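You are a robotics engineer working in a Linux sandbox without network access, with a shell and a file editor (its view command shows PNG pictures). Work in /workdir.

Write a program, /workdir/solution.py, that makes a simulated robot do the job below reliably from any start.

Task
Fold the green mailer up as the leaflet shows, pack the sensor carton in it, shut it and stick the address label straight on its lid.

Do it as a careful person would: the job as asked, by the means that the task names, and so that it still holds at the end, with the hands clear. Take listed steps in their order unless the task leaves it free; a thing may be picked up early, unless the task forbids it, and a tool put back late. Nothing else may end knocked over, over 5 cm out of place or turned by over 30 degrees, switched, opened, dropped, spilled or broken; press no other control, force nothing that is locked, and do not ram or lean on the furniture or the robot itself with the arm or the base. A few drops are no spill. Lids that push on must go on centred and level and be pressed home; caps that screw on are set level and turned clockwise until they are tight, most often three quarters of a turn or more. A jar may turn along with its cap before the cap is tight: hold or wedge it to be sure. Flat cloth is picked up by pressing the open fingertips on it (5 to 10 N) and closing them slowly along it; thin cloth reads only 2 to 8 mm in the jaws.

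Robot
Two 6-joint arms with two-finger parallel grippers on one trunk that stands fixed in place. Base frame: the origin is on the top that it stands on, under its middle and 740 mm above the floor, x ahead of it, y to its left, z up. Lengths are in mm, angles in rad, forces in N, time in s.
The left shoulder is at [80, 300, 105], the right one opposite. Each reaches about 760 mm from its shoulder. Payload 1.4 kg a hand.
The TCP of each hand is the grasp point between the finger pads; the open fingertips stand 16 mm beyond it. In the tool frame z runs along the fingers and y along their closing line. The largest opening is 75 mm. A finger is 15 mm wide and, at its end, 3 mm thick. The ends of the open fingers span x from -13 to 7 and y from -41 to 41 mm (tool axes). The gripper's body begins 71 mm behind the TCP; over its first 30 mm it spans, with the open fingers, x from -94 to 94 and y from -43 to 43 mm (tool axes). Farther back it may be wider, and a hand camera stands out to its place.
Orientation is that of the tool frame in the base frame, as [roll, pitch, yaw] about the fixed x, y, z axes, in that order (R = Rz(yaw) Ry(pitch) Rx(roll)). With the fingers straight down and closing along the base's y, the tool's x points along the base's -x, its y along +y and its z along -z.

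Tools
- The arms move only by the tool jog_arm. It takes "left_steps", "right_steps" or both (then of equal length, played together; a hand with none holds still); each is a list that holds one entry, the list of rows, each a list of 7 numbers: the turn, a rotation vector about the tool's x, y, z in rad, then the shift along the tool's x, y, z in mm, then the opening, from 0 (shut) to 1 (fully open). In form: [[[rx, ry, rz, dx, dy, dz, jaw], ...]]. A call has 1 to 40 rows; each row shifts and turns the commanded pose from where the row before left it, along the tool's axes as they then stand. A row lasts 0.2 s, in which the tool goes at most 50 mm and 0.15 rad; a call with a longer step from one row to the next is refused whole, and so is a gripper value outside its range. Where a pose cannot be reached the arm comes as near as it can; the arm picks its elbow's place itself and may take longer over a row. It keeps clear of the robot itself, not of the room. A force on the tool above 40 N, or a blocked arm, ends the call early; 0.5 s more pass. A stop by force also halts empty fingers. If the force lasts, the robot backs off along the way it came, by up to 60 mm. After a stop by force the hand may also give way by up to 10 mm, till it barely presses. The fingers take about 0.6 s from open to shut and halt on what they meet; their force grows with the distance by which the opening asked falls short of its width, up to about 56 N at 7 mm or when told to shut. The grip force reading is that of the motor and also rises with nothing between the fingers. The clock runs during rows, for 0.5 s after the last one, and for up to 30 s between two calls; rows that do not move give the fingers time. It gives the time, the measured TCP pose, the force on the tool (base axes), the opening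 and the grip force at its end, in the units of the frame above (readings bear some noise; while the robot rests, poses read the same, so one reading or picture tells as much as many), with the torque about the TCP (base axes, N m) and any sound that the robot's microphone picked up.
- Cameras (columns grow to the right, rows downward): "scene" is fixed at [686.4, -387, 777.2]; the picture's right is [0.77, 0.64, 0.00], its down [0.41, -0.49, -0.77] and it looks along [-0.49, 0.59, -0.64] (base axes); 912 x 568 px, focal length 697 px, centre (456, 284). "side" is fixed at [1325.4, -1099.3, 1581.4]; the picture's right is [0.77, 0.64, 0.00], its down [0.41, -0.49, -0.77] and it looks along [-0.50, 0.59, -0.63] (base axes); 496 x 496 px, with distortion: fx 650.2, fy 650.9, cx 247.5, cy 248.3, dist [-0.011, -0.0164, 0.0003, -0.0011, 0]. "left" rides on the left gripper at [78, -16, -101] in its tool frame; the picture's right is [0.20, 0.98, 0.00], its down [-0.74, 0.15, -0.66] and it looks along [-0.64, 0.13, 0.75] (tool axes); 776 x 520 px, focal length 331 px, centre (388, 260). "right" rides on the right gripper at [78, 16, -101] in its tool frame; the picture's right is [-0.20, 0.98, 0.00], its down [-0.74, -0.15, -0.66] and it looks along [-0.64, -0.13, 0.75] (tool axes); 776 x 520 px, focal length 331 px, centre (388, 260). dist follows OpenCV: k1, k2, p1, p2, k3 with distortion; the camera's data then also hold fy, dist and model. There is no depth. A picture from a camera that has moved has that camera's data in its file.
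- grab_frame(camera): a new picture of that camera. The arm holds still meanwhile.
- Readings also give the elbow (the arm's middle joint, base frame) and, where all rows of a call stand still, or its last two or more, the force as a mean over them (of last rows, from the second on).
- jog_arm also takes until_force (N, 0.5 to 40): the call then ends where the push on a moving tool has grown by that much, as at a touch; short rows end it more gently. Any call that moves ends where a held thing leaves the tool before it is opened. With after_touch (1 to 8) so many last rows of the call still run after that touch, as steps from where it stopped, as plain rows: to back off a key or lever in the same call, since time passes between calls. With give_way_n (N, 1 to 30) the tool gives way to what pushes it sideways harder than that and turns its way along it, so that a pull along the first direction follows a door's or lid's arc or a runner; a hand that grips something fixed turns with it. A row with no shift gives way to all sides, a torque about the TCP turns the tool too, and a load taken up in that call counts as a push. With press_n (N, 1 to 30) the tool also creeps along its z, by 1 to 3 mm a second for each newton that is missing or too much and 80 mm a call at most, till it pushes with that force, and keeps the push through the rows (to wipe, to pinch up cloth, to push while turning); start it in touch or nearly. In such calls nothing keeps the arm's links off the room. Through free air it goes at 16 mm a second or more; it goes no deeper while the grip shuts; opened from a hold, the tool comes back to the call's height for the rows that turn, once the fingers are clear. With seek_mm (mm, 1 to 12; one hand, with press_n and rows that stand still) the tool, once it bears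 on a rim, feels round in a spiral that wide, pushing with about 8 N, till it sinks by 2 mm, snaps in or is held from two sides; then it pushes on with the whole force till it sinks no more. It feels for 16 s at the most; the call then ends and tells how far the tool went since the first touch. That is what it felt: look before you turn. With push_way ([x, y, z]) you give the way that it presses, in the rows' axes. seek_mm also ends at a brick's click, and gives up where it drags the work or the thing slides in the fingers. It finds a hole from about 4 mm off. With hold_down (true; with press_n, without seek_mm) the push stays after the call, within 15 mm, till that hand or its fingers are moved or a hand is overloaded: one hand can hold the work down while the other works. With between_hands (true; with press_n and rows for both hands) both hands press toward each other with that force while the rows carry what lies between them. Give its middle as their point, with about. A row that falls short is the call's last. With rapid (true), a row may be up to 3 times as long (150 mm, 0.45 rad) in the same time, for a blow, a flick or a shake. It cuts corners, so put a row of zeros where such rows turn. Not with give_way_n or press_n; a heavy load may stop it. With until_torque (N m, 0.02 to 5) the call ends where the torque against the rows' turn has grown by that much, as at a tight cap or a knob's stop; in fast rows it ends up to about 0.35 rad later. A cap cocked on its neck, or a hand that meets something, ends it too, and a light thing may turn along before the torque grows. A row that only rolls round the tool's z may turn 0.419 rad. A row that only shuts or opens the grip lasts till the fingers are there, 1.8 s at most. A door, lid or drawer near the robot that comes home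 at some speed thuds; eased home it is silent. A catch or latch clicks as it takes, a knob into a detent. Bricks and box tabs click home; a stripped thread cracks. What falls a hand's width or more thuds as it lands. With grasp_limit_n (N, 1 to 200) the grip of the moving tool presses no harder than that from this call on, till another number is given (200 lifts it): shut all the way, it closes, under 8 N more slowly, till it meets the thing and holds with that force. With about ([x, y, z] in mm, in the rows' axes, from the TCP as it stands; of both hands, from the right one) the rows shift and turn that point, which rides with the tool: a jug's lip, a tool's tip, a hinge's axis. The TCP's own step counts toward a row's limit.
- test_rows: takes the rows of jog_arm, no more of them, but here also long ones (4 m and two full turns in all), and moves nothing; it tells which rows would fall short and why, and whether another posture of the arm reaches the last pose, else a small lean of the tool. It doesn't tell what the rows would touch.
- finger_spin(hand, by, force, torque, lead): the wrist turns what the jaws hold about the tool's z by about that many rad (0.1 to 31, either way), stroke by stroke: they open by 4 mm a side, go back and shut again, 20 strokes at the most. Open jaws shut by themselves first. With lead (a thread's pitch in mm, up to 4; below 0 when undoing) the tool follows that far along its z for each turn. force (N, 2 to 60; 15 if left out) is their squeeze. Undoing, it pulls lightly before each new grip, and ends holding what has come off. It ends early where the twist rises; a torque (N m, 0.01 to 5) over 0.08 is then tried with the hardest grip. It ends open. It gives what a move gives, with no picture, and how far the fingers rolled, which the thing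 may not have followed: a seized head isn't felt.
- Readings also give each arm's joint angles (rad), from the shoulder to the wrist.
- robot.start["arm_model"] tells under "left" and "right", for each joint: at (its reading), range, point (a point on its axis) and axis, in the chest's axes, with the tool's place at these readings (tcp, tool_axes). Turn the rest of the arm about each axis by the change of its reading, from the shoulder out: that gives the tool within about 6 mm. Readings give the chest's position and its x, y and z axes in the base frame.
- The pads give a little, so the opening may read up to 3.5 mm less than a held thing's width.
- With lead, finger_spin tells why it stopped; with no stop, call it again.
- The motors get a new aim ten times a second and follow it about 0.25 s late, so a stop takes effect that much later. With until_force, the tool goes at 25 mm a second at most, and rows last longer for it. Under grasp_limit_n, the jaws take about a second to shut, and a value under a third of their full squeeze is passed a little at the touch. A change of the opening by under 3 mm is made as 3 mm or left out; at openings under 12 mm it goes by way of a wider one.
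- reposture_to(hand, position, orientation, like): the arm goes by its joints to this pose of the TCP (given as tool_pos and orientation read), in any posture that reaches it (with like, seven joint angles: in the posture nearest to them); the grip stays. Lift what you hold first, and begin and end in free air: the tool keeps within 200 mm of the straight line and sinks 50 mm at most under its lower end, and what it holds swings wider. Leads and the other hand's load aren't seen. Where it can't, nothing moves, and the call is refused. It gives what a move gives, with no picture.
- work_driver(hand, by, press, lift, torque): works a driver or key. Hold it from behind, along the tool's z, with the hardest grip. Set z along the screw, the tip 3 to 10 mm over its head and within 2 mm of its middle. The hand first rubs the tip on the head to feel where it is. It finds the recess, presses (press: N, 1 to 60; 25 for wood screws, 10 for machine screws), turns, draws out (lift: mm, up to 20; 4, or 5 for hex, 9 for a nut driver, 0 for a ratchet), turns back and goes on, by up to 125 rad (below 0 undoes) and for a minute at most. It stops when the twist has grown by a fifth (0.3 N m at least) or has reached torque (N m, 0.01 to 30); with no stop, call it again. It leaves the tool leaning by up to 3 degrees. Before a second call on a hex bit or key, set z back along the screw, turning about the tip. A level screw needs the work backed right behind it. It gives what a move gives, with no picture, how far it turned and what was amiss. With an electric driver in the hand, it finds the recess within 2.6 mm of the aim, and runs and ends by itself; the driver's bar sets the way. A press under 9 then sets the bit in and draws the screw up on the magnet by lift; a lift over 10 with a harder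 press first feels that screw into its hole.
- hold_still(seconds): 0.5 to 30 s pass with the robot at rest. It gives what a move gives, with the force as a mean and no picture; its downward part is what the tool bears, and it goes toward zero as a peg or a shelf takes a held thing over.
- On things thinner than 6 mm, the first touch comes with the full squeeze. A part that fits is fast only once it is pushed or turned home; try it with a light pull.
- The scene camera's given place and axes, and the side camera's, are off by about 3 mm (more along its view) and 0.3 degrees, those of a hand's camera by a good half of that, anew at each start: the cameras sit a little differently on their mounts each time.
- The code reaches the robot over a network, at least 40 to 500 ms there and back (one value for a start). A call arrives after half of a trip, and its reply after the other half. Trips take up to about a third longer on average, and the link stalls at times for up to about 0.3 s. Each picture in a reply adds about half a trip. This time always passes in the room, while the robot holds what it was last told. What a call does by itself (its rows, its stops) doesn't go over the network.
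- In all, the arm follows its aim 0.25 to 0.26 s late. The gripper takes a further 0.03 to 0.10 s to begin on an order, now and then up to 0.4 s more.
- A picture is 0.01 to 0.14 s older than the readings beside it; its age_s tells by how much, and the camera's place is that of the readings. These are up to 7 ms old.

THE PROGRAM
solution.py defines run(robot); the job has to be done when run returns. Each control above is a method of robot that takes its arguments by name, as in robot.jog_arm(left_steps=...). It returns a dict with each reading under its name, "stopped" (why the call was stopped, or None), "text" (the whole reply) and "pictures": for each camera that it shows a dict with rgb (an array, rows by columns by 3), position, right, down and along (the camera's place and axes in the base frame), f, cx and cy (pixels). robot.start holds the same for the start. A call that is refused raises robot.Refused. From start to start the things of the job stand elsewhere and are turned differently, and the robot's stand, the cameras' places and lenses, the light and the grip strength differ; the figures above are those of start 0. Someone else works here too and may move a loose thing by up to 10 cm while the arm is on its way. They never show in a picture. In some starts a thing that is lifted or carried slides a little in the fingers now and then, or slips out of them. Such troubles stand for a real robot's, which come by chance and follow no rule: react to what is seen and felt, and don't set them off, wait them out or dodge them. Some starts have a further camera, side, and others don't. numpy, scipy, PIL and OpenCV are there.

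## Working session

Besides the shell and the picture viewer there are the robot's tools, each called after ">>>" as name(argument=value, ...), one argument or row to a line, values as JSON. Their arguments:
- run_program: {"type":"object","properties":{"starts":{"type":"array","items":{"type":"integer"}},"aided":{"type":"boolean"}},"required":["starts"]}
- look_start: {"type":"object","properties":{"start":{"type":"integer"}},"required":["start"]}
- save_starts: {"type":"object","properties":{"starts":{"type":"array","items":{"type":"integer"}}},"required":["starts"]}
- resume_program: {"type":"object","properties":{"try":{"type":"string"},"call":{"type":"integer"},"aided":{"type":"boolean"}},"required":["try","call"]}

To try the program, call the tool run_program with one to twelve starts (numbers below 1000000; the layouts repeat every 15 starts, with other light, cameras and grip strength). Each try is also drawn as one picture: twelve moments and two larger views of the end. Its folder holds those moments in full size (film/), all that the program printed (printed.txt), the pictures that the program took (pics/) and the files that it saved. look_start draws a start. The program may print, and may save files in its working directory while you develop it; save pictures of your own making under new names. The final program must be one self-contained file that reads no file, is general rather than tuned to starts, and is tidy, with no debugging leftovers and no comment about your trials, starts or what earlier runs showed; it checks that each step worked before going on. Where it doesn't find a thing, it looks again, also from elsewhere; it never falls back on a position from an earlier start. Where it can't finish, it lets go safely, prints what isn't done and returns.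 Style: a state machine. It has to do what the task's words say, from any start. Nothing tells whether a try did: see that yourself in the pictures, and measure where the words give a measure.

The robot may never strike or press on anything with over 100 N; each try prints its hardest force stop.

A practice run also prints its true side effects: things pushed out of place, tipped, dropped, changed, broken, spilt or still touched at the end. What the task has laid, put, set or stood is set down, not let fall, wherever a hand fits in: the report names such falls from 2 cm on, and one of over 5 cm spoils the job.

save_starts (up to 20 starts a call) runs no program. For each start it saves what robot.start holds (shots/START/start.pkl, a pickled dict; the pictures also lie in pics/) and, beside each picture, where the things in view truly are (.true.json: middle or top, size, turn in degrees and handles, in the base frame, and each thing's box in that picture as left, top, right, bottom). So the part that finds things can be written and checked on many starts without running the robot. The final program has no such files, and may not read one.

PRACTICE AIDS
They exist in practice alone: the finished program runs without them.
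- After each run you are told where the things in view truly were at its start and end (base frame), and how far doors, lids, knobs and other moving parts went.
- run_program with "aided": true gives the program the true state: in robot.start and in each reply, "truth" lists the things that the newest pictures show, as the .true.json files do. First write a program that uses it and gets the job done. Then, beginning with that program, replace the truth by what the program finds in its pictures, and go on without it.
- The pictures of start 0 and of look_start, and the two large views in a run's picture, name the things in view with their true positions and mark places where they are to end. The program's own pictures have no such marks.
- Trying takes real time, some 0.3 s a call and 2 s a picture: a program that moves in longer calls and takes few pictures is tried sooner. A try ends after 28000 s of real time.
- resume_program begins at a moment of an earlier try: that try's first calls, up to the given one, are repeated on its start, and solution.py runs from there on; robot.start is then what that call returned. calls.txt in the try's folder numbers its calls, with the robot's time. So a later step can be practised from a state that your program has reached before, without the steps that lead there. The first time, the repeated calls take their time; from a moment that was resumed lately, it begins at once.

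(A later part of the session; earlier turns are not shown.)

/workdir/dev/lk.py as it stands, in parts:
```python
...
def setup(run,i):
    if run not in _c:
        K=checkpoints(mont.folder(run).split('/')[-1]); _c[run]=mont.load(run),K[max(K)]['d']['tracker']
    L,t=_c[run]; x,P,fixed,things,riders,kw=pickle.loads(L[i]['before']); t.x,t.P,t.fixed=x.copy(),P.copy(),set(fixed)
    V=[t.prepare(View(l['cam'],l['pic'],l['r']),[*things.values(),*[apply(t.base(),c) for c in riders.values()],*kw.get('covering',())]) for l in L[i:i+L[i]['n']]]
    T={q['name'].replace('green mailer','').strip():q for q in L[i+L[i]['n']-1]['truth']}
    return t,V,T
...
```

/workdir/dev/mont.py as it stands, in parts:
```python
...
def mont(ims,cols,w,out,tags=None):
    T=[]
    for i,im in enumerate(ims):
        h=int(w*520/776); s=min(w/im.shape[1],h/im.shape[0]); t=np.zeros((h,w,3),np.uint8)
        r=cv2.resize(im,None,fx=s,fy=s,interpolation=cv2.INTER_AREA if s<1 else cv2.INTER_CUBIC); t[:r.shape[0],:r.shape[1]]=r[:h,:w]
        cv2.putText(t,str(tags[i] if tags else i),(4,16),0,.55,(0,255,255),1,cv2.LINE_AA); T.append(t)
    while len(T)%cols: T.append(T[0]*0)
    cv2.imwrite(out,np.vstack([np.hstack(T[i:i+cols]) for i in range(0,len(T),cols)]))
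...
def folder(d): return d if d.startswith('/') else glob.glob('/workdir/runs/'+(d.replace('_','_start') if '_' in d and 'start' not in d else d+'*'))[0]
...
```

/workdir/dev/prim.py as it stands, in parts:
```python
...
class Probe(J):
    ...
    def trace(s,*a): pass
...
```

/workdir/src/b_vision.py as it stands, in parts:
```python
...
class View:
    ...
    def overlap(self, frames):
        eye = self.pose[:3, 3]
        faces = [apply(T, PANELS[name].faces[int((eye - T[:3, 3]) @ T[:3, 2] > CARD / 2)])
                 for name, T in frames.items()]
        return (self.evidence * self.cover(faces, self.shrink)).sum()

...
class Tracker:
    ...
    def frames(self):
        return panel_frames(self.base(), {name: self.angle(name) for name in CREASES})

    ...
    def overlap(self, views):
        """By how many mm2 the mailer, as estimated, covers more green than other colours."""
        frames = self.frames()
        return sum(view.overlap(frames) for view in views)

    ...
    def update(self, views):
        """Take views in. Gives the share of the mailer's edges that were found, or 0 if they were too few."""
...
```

View /workdir/runs/067_start210/film.png

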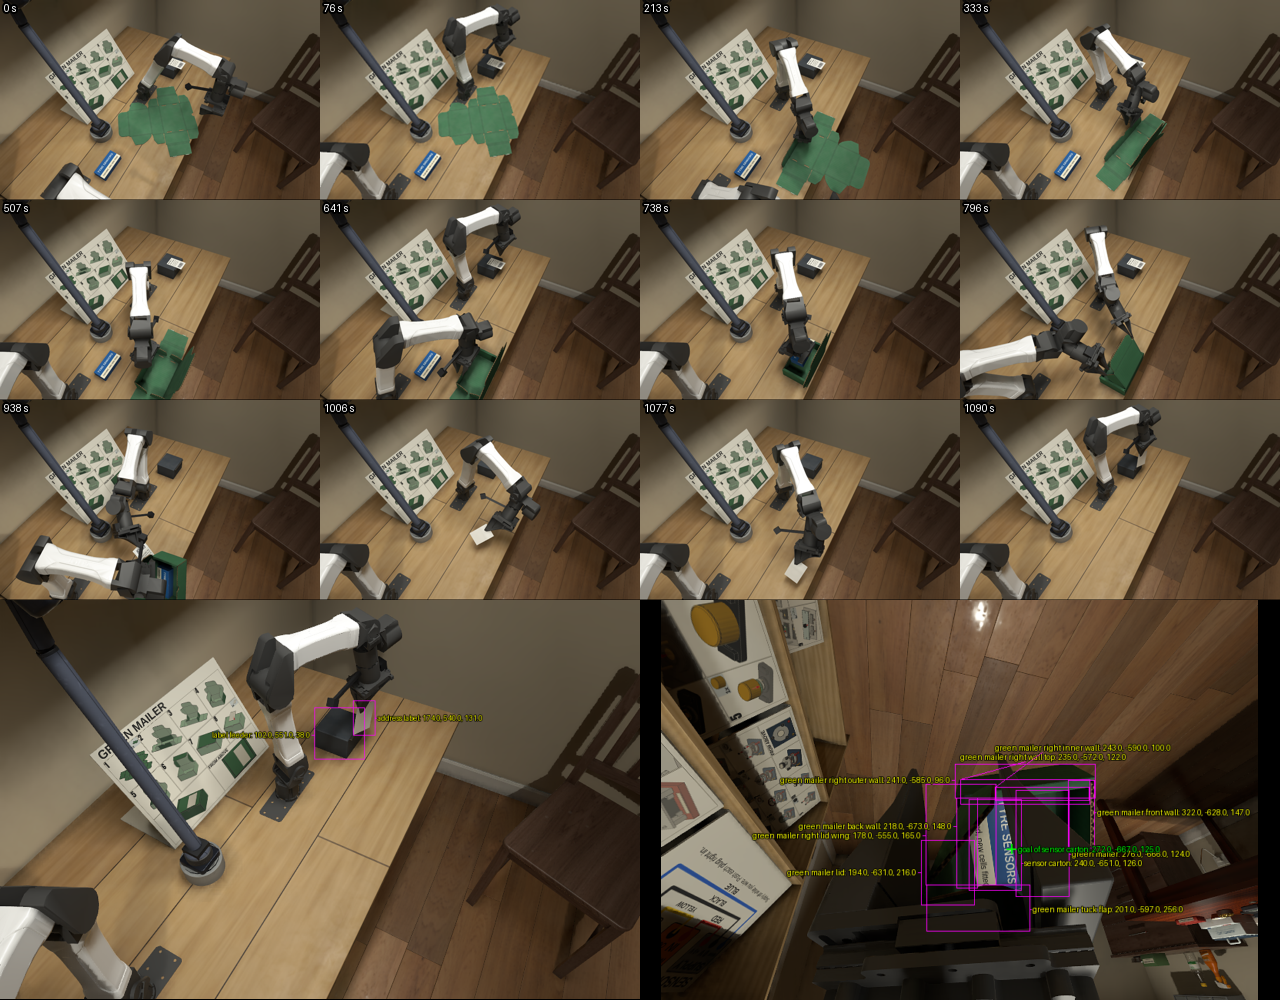

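```bash
cd /workdir/runs; ls 067_start210/pics | grep png | tail -42 | tr '\n' ' '; echo; ls 067_start210/film; awk 'NR>395{printf "%s:%s:%s ",$1,$2,substr($4,1,4)}' 067_start210/calls.txt
```

```text
386_left.png 387_scene.png 393_left.png 394_scene.png 396_left.png 397_scene.png 400_right.png 401_scene.png 414_right.png 415_scene.png 418_right.png 419_scene.png 446_right.png 447_scene.png 453_left.png 454_scene.png 459_left.png 460_scene.png 462_left.png 466_left.png 478_right.png 479_scene.png 485_left.png 486_scene.png 489_right.png 490_scene.png 497_right.png 498_scene.png 503_left.png 504_scene.png 507_right.png 508_scene.png 516_right.png 517_scene.png 523_left.png 524_scene.png 527_right.png 528_scene.png 531_left.png 532_scene.png 535_right.png 536_scene.png 
00_0s.png
01_76s.png
02_213s.png
03_333s.png
04_507s.png
05_641s.png
06_738s.png
07_796s.png
08_938s.png
09_1006s.png
10_1077s.png
11_1090s.png
396:813.8:jog_ 397:814.8:jog_ 398:815.7:jog_ 399:816.8:jog_ 400:818.2:jog_ 401:819.2:jog_ 402:820.2:jog_ 403:821.5:jog_ 404:826.2:jog_ 405:828.6:jog_ 406:833.2:jog_ 407:834.2:jog_ 408:835.2:jog_ 409:841.8:jog_ 410:843.7:jog_ 411:846.3:jog_ 412:854.8:hold 413:857.8:jog_ 414:857.9:grab 415:858.0:grab 416:860.4:test 417:868.3:jog_ 418:869.2:repo 419:875.7:jog_ 420:876.4:repo 421:876.5:grab 422:876.6:grab 423:886.4:jog_ 424:887.7:jog_ 425:896.3:hold 426:899.7:jog_ 427:899.7:grab 428:899.8:grab 429:907.5:jog_ 430:907.5:grab 431:911.7:jog_ 432:912.4:jog_ 433:913.2:jog_ 434:913.2:grab 435:916.0:jog_ 436:916.7:jog_ 437:917.5:jog_ 438:919.5:jog_ 439:920.6:jog_ 440:925.2:jog_ 441:931.3:jog_ 442:932.7:jog_ 443:933.4:jog_ 444:934.1:test 445:937.9:jog_ 446:938.0:grab 447:938.1:grab 448:942.3:test 449:950.9:jog_ 450:951.6:jog_ 451:955.5:jog_ 452:959.7:jog_ 453:959.7:grab 454:959.9:grab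 455:965.3:jog_ 456:970.0:jog_ 457:970.0:grab 458:970.1:grab 459:976.6:jog_ 460:982.9:jog_ 461:984.2:jog_ 462:985.0:jog_ 463:986.3:test 464:989.9:jog_ 465:989.9:grab 466:990.0:grab 467:991.7:test 468:998.5:jog_ 469:1002.4:jog_ 470:1006.3:jog_ 471:1006.4:grab 472:1006.5:grab 473:1011.3:jog_ 474:1015.9:jog_ 475:1016.0:grab 476:1016.1:grab 477:1022.3:jog_ 478:1028.4:jog_ 479:1029.8:jog_ 480:1030.6:jog_ 481:1031.3:jog_ 482:1032.0:test 483:1035.8:jog_ 484:1035.9:grab 485:1036.0:grab 486:1038.6:test 487:1047.2:jog_ 488:1049.4:jog_ 489:1053.2:jog_ 490:1058.2:jog_ 491:1058.3:grab 492:1058.4:grab 493:1064.3:jog_ 494:1067.3:jog_ 495:1067.3:grab 496:1067.5:grab 497:1071.2:jog_ 498:1076.5:jog_ 499:1076.6:grab 500:1076.7:grab 501:1082.5:jog_ 502:1085.7:jog_ 503:1085.7:grab 504:1085.8:grab 505:1090.4:jog_ 
```

```bash
cd /workdir; cat > dev/pm.py <<'E'
"""pm.py run n... : montage of the program's pictures"""
import sys,glob,cv2,numpy as np,mont
d=mont.folder(sys.argv[1]); F=[glob.glob(f'{d}/pics/{int(n):03d}_*.png')[0] for n in sys.argv[2:]]
mont.mont([np.clip(255*(cv2.imread(f)/255.)**(1/1.4),0,255).astype(np.uint8) for f in F],3 if len(F)>4 else 2,500 if len(F)>4 else 700,'/workdir/v/m.png',[f.split('/')[-1][:-4] for f in F])
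E
cd dev; python3 pm.py 067_210 418 419 446 447 453 454 459 460 478
```

```text
(no output)
```

View /workdir/v/m.png

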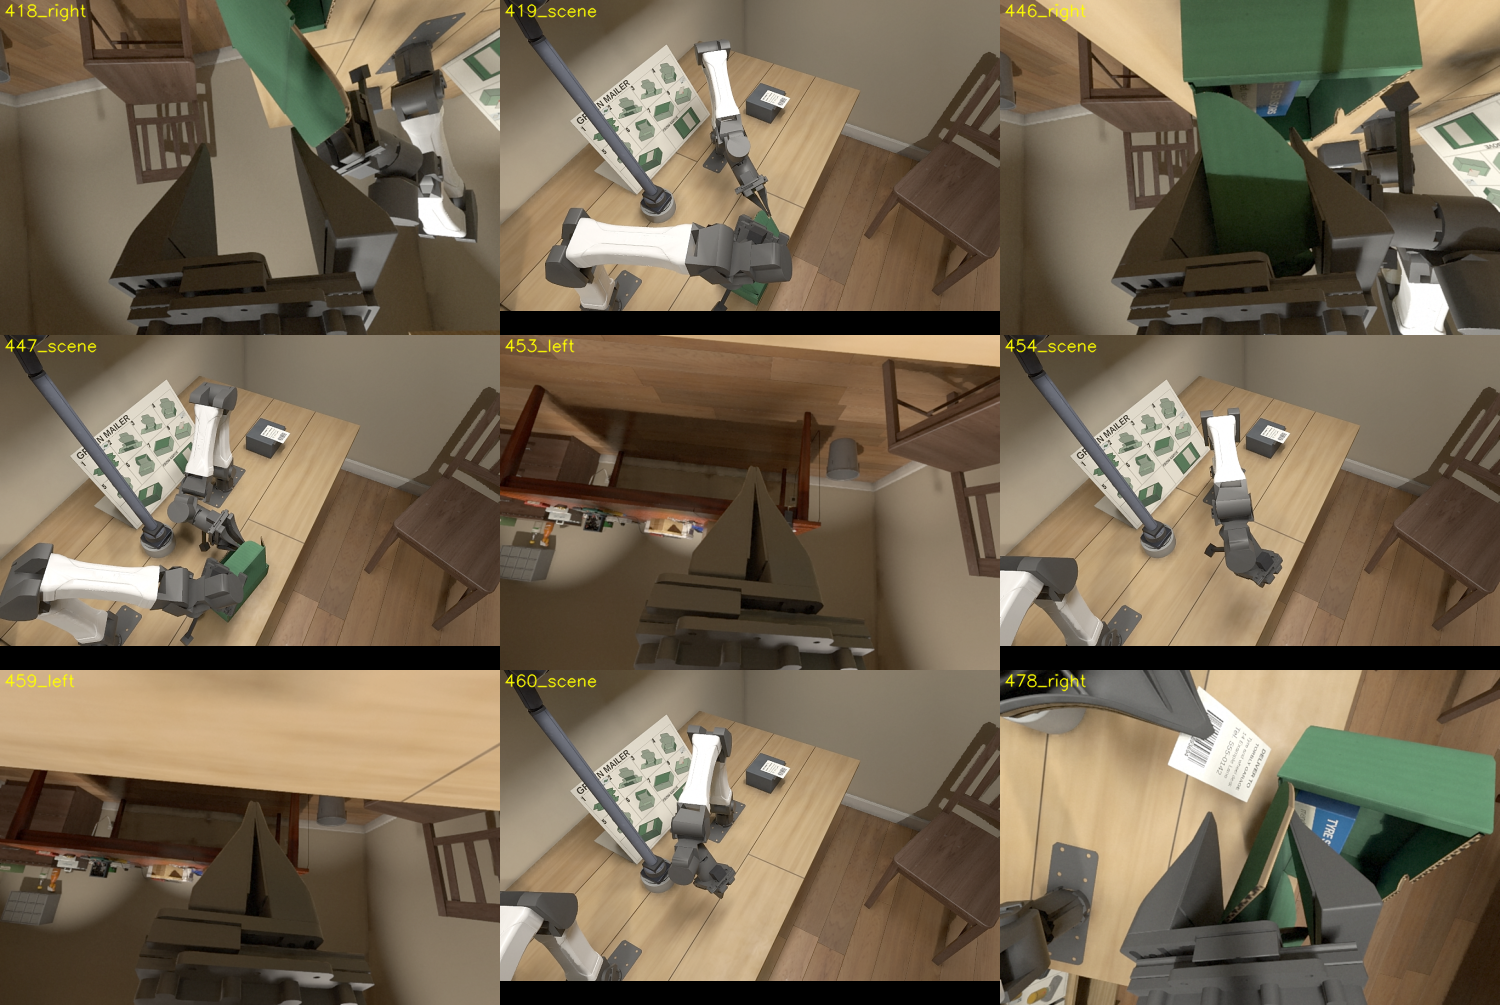

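```bash
cd /workdir/dev; ls ../runs/067_start208/pics | grep png | sed 's/.png//' | grep -v scene | tail -32 | tr '\n' ' '; echo; awk 'NR>265{printf "%s:%d%s ",$1,$2,($4=="jog_arm"?"":substr($4,1,1))}' ../runs/067_start208/calls.txt | cut -c1-1200
```

```text
220_right 227_right 238_left 246_left 250_left 258_left 265_left 275_left 279_right 289_left 301_left 305_left 353_left 361_left 365_right 368_right 379_left 390_left 394_left 441_left 449_left 453_right 456_right 467_left 480_left 484_left 514_left 522_left 526_right 529_right 534_left 538_right 
266:608g 267:609t 268:610 269:611 270:613 271:616 272:617 273:618 274:619 275:623h 276:625 277:625g 278:625g 279:627t 280:632 281:633g 282:633g 283:634t 284:643 285:644 286:645 287:646 288:648h 289:650 290:652 291:653 292:655 293:656 294:658 295:660 296:660 297:661 298:664h 299:665 300:667 301:668 302:672 303:673 304:675 305:676 306:677 307:678 308:681h 309:682 310:684 311:685 312:688 313:689 314:691 315:693 316:694 317:695 318:697h 319:699 320:700 321:701 322:706 323:708 324:710 325:712 326:714 327:714g 328:715g 329:717 330:720 331:720t 332:725 333:733 334:738 335:738g 336:739g 337:745 338:749 339:749g 340:750g 341:756 342:757g 343:757g 344:760 345:761 346:763 347:764 348:766 349:767 350:769 351:769t 352:776 353:776g 354:776g 355:780t 356:781 357:782 358:783 359:785 360:788 361:789 362:793h 363:795 364:795g 365:796g 366:798t 367:802 368:802g 369:803g 370:804t 371:809 372:810 373:811 374:812 375:815h 376:817 377:819 378:820 379:821 380:823 381:824 382:825 383:826 384:828 385:830h 386:831 387:833 388:834 389:838 390:839 391:841 392:842 393:843 394:844 395:847h 396:848 397:849 398:851 399:853 400:855 401:856 402:858 403:859 404:860 405:863h 406:864 407:865 408:867 409:872 410:874 411
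```

View /workdir/runs/067_start208/film.png

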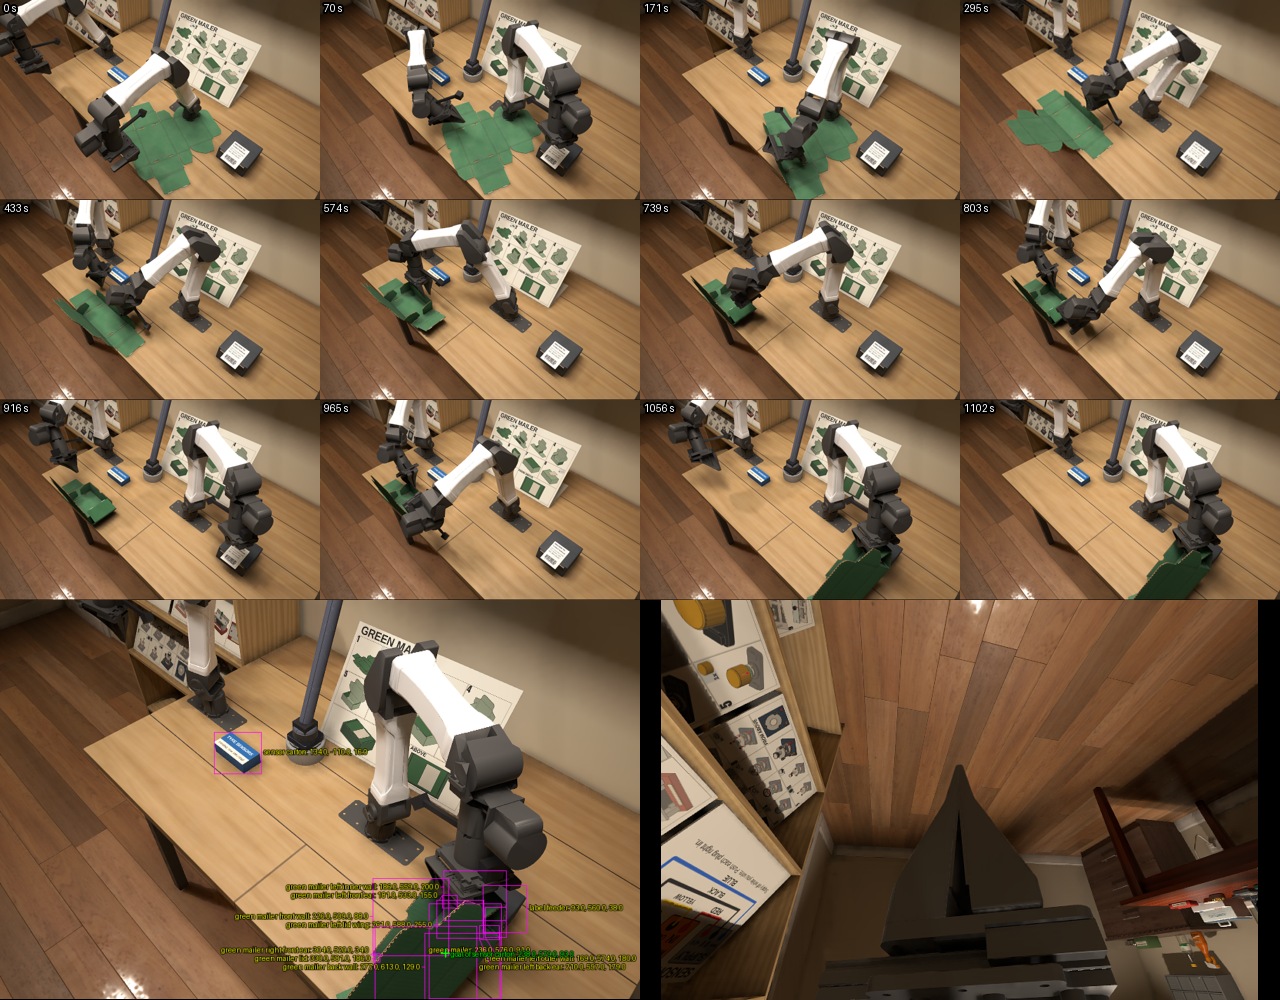

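```bash
cd /workdir/dev; python3 pm.py 067_208 301 305 353 361 365 394 441 453 514
```

```text
(no output)
```

View /workdir/v/m.png

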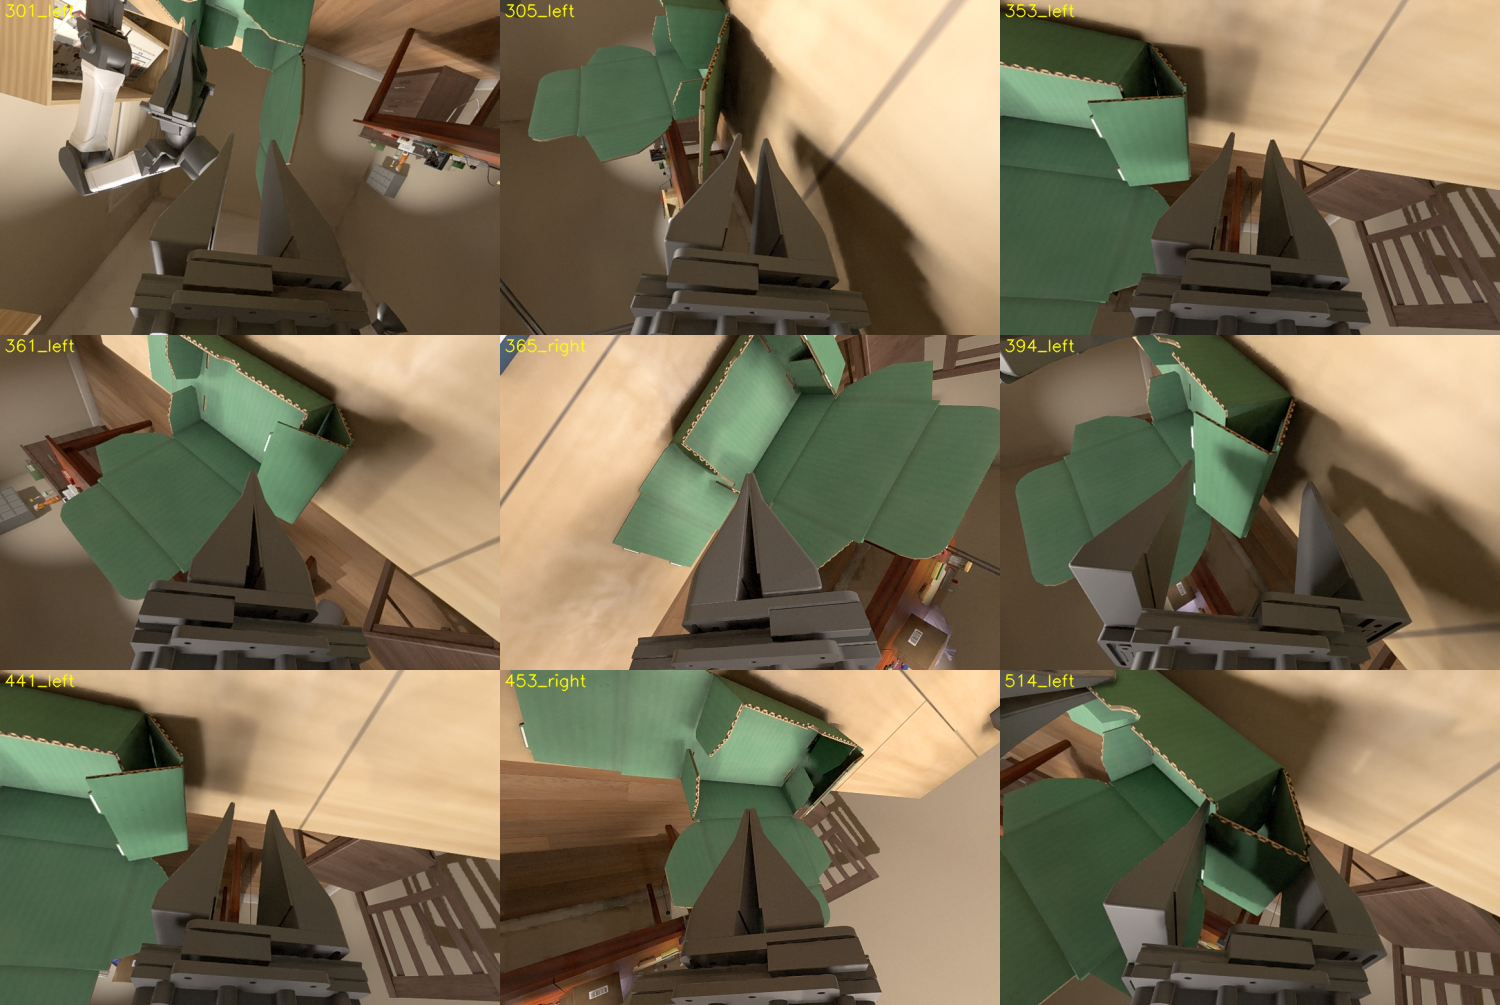

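```bash
cd /workdir/dev; ls ../runs/067_start203/pics | grep png | sed 's/.png//' | grep -v scene | tail -22 | tr '\n' ' '; echo; awk 'NR>40{printf "%s:%d%s ",$1,$2,($4=="jog_arm"?"":substr($4,1,1))}' ../runs/067_start203/calls.txt | cut -c1-1200; python3 pm.py 067_203 $(ls ../runs/067_start203/pics | grep 'scene.png' | tail -15 | head -9 | cut -d_ -f1 | sed 's/^0*//')
```

```text
031_left 035_left 039_left 045_right 049_right 053_right 059_left 064_left 067_left 080_left 083_left 087_left 090_left 100_left 105_left 109_right 113_left 117_right 121_left 125_right 129_left 133_right 
41:112 42:119 43:119g 44:120g 45:128 46:130 47:130g 48:130g 49:134 50:134g 51:134g 52:137 53:140 54:143 55:146 56:147 57:151 58:156h 59:158 60:159 61:159g 62:159g 63:166 64:166g 65:166g 66:172 67:174 68:174g 69:174g 70:180 71:180g 72:180g 73:184 74:186 75:187 76:191 77:196h 78:198 79:199 80:199g 81:199g 82:208 83:212 84:212g 85:213g 86:218 87:223 88:223g 89:223g 90:230 91:234 92:234g 93:234g 94:240 95:245 96:245g 97:245g 98:253 99:257 100:257g 101:257g 102:264 103:270 104:270g 105:270g 106:278 107:282 108:282g 109:282g 110:288 111:294 112:294g 113:294g 114:302 
```

View /workdir/v/m.png

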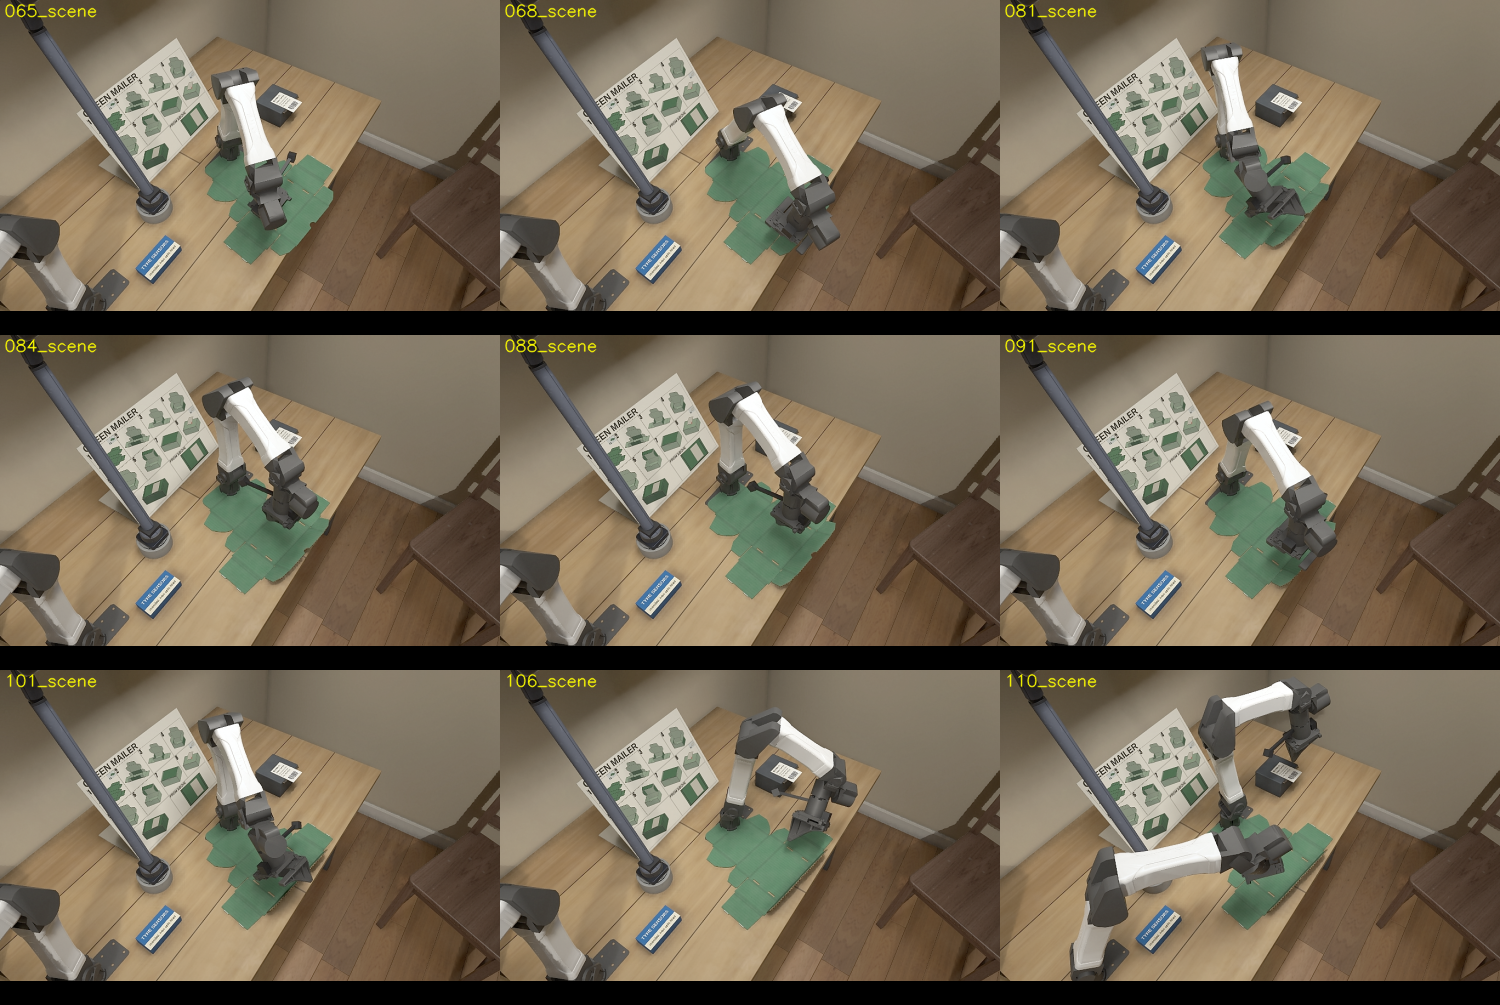

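```bash
cd /workdir/dev; export OMP_NUM_THREADS=1; cat > t91.py <<'E'
from lk import *
import re
for run in sys.argv[1:]:
    L=open(mont.folder(run)+'/trace.txt').read().split('\n'); out=[]; st=''
    for a in L:
        if a.startswith('=='): st=a.split()[1]
        m=re.match(r'\s+look (\d+) (\w*) (\d+)/(\d+)',a)
        if m and (int(m[3])<40 or int(m[3])<.62*int(m[4])):
            t,V,T=setup(run,int(m[1])); s=t.update(V)
            out.append(f'{st[:6]}:{m[3]}/{m[4]}:{s:.1f}:'+','.join(f'{v.overlap(t.frames()):.0f}' for v in V))
    print(run,*out,flush=True)
E
(python3 t91.py 064_120 064_121 064_122 064_124 064_125 064_123 & python3 t91.py 064_126 064_127 064_128 064_131 064_134 064_133; wait) 2>&1 | tail -20; grep -n "is None\|None if\|joints_for\|planned_joints\|\.solve(" ../src/*.py | cut -c1-170; grep -n "joints_for\|planned_joints\|solve(" dry.py prim.py | cut -c1-160
```

```text
064_126
064_127
064_128
064_131
064_134
064_133
064_120
064_121
064_122
064_124
064_125
064_123
../src/a_geom.py:151:        """The joint angles for pose T, stops aside; None if it is too far."""
../src/a_geom.py:176:        return -np.inf if q is None else np.minimum(q - self.limits[:, 0], self.limits[:, 1] - q).min()
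../src/b_vision.py:194:        q = self.arms[hand].solve(read_pose(readings, hand))
../src/b_vision.py:195:        q = read_joints(readings, hand) if q is None else q
../src/b_vision.py:206:    def joints_for(self, hand, T):
../src/b_vision.py:207:        """The joint readings at which the tool truly has pose T; None if there are none."""
../src/b_vision.py:208:        q = self.arms[hand].solve(frame(-self[hand, "stand"]) @ T)
../src/b_vision.py:209:        q = None if q is None else q - self.joint_errors(hand, q)
../src/b_vision.py:302:            self.x = self.x + np.linalg.solve(information, pull)
../src/b_vision.py:353:                 - drift @ np.linalg.solve(self.P[np.ix_(others, others)], drift) / 2)
../src/c_motion.py:41:        frames = cell.tracker.frames() if frames is None else frames
../src/c_motion.py:105:            ends = [self.arm.solve(frame(shift) @ pose) for shift in shifts]
../src/c_motion.py:161:        self.parking = {hand: self.arms[hand].solve(PARKING[hand]) for hand in HANDS}
../src/c_motion.py:179:    def planned_joints(self, hand, step):
../src/c_motion.py:180:        q = self.arms[hand].solve(step.pose)
../src/c_motion.py:181:        return None if q is None else q - self.tracker[hand, "zero"]
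../src/c_motion.py:188:            q = self.planned_joints(hand, step)
../src/c_motion.py:194:            other = step.beside and (self.planned_joints(opposite(hand), step.beside), step.beside.gap)
../src/c_motion.py:218:            q = self.tracker.joints_for(hand, frame(self.correction[hand]) @ step.pose)
../src/c_motion.py:219:            if q is None:
../src/c_motion.py:302:        q = arm.solve(self.aim[hand])
../src/c_motion.py:329:        goal = self.tracker.joints_for(hand, pose)
../src/c_motion.py:330:        if goal is None:
../src/d_fold.py:33:        return frames_at(*(self.tracker["base"] if place is None else place),
../src/d_fold.py:65:                q = self.arms[hand].solve(pose)
../src/e_pack.py:150:        tilt = max(0, slope - folds["tuck"] / 2 - 92) if tilt is None else tilt
../src/f_label.py:89:        None if it isn't held."""
../src/f_label.py:111:        """The shift and turn of the label from its place on the lid; None if it isn't seen there."""
../src/g_job.py:165:        return self.take_label if self.label_on_lid() is None else self.press_label
../src/g_job.py:175:        if amiss is None or (np.abs(amiss) > (12, 25, 10)).any():
dry.py:19:                s.T[h]=s.T[h]@frame(r[3:6],rotv(r[:3])); q1=s.k[h].solve(s.T[h]); m=s.k[h].margin(q1); q=q if q1 is None else q1; s.r[h+'_finger_gap']
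prim.py:17:    r=c.robot.robot.r; c.aim[h]=step.pose; c.robot.robot.T[h]=step.pose; r[h+'_joint angles']=np.insert(c.planned_joints(h,step),2,0); r[h+'_tool_pos
prim.py:48:    q=c.planned_joints(hand,step)
prim.py:51:    tool,pts,ax=c.tracker.true_chain(hand,q); fr=step.frames or c.tracker.frames(); o=opposite(hand); oth=step.beside and (c.planned_joints(o,step.be
```

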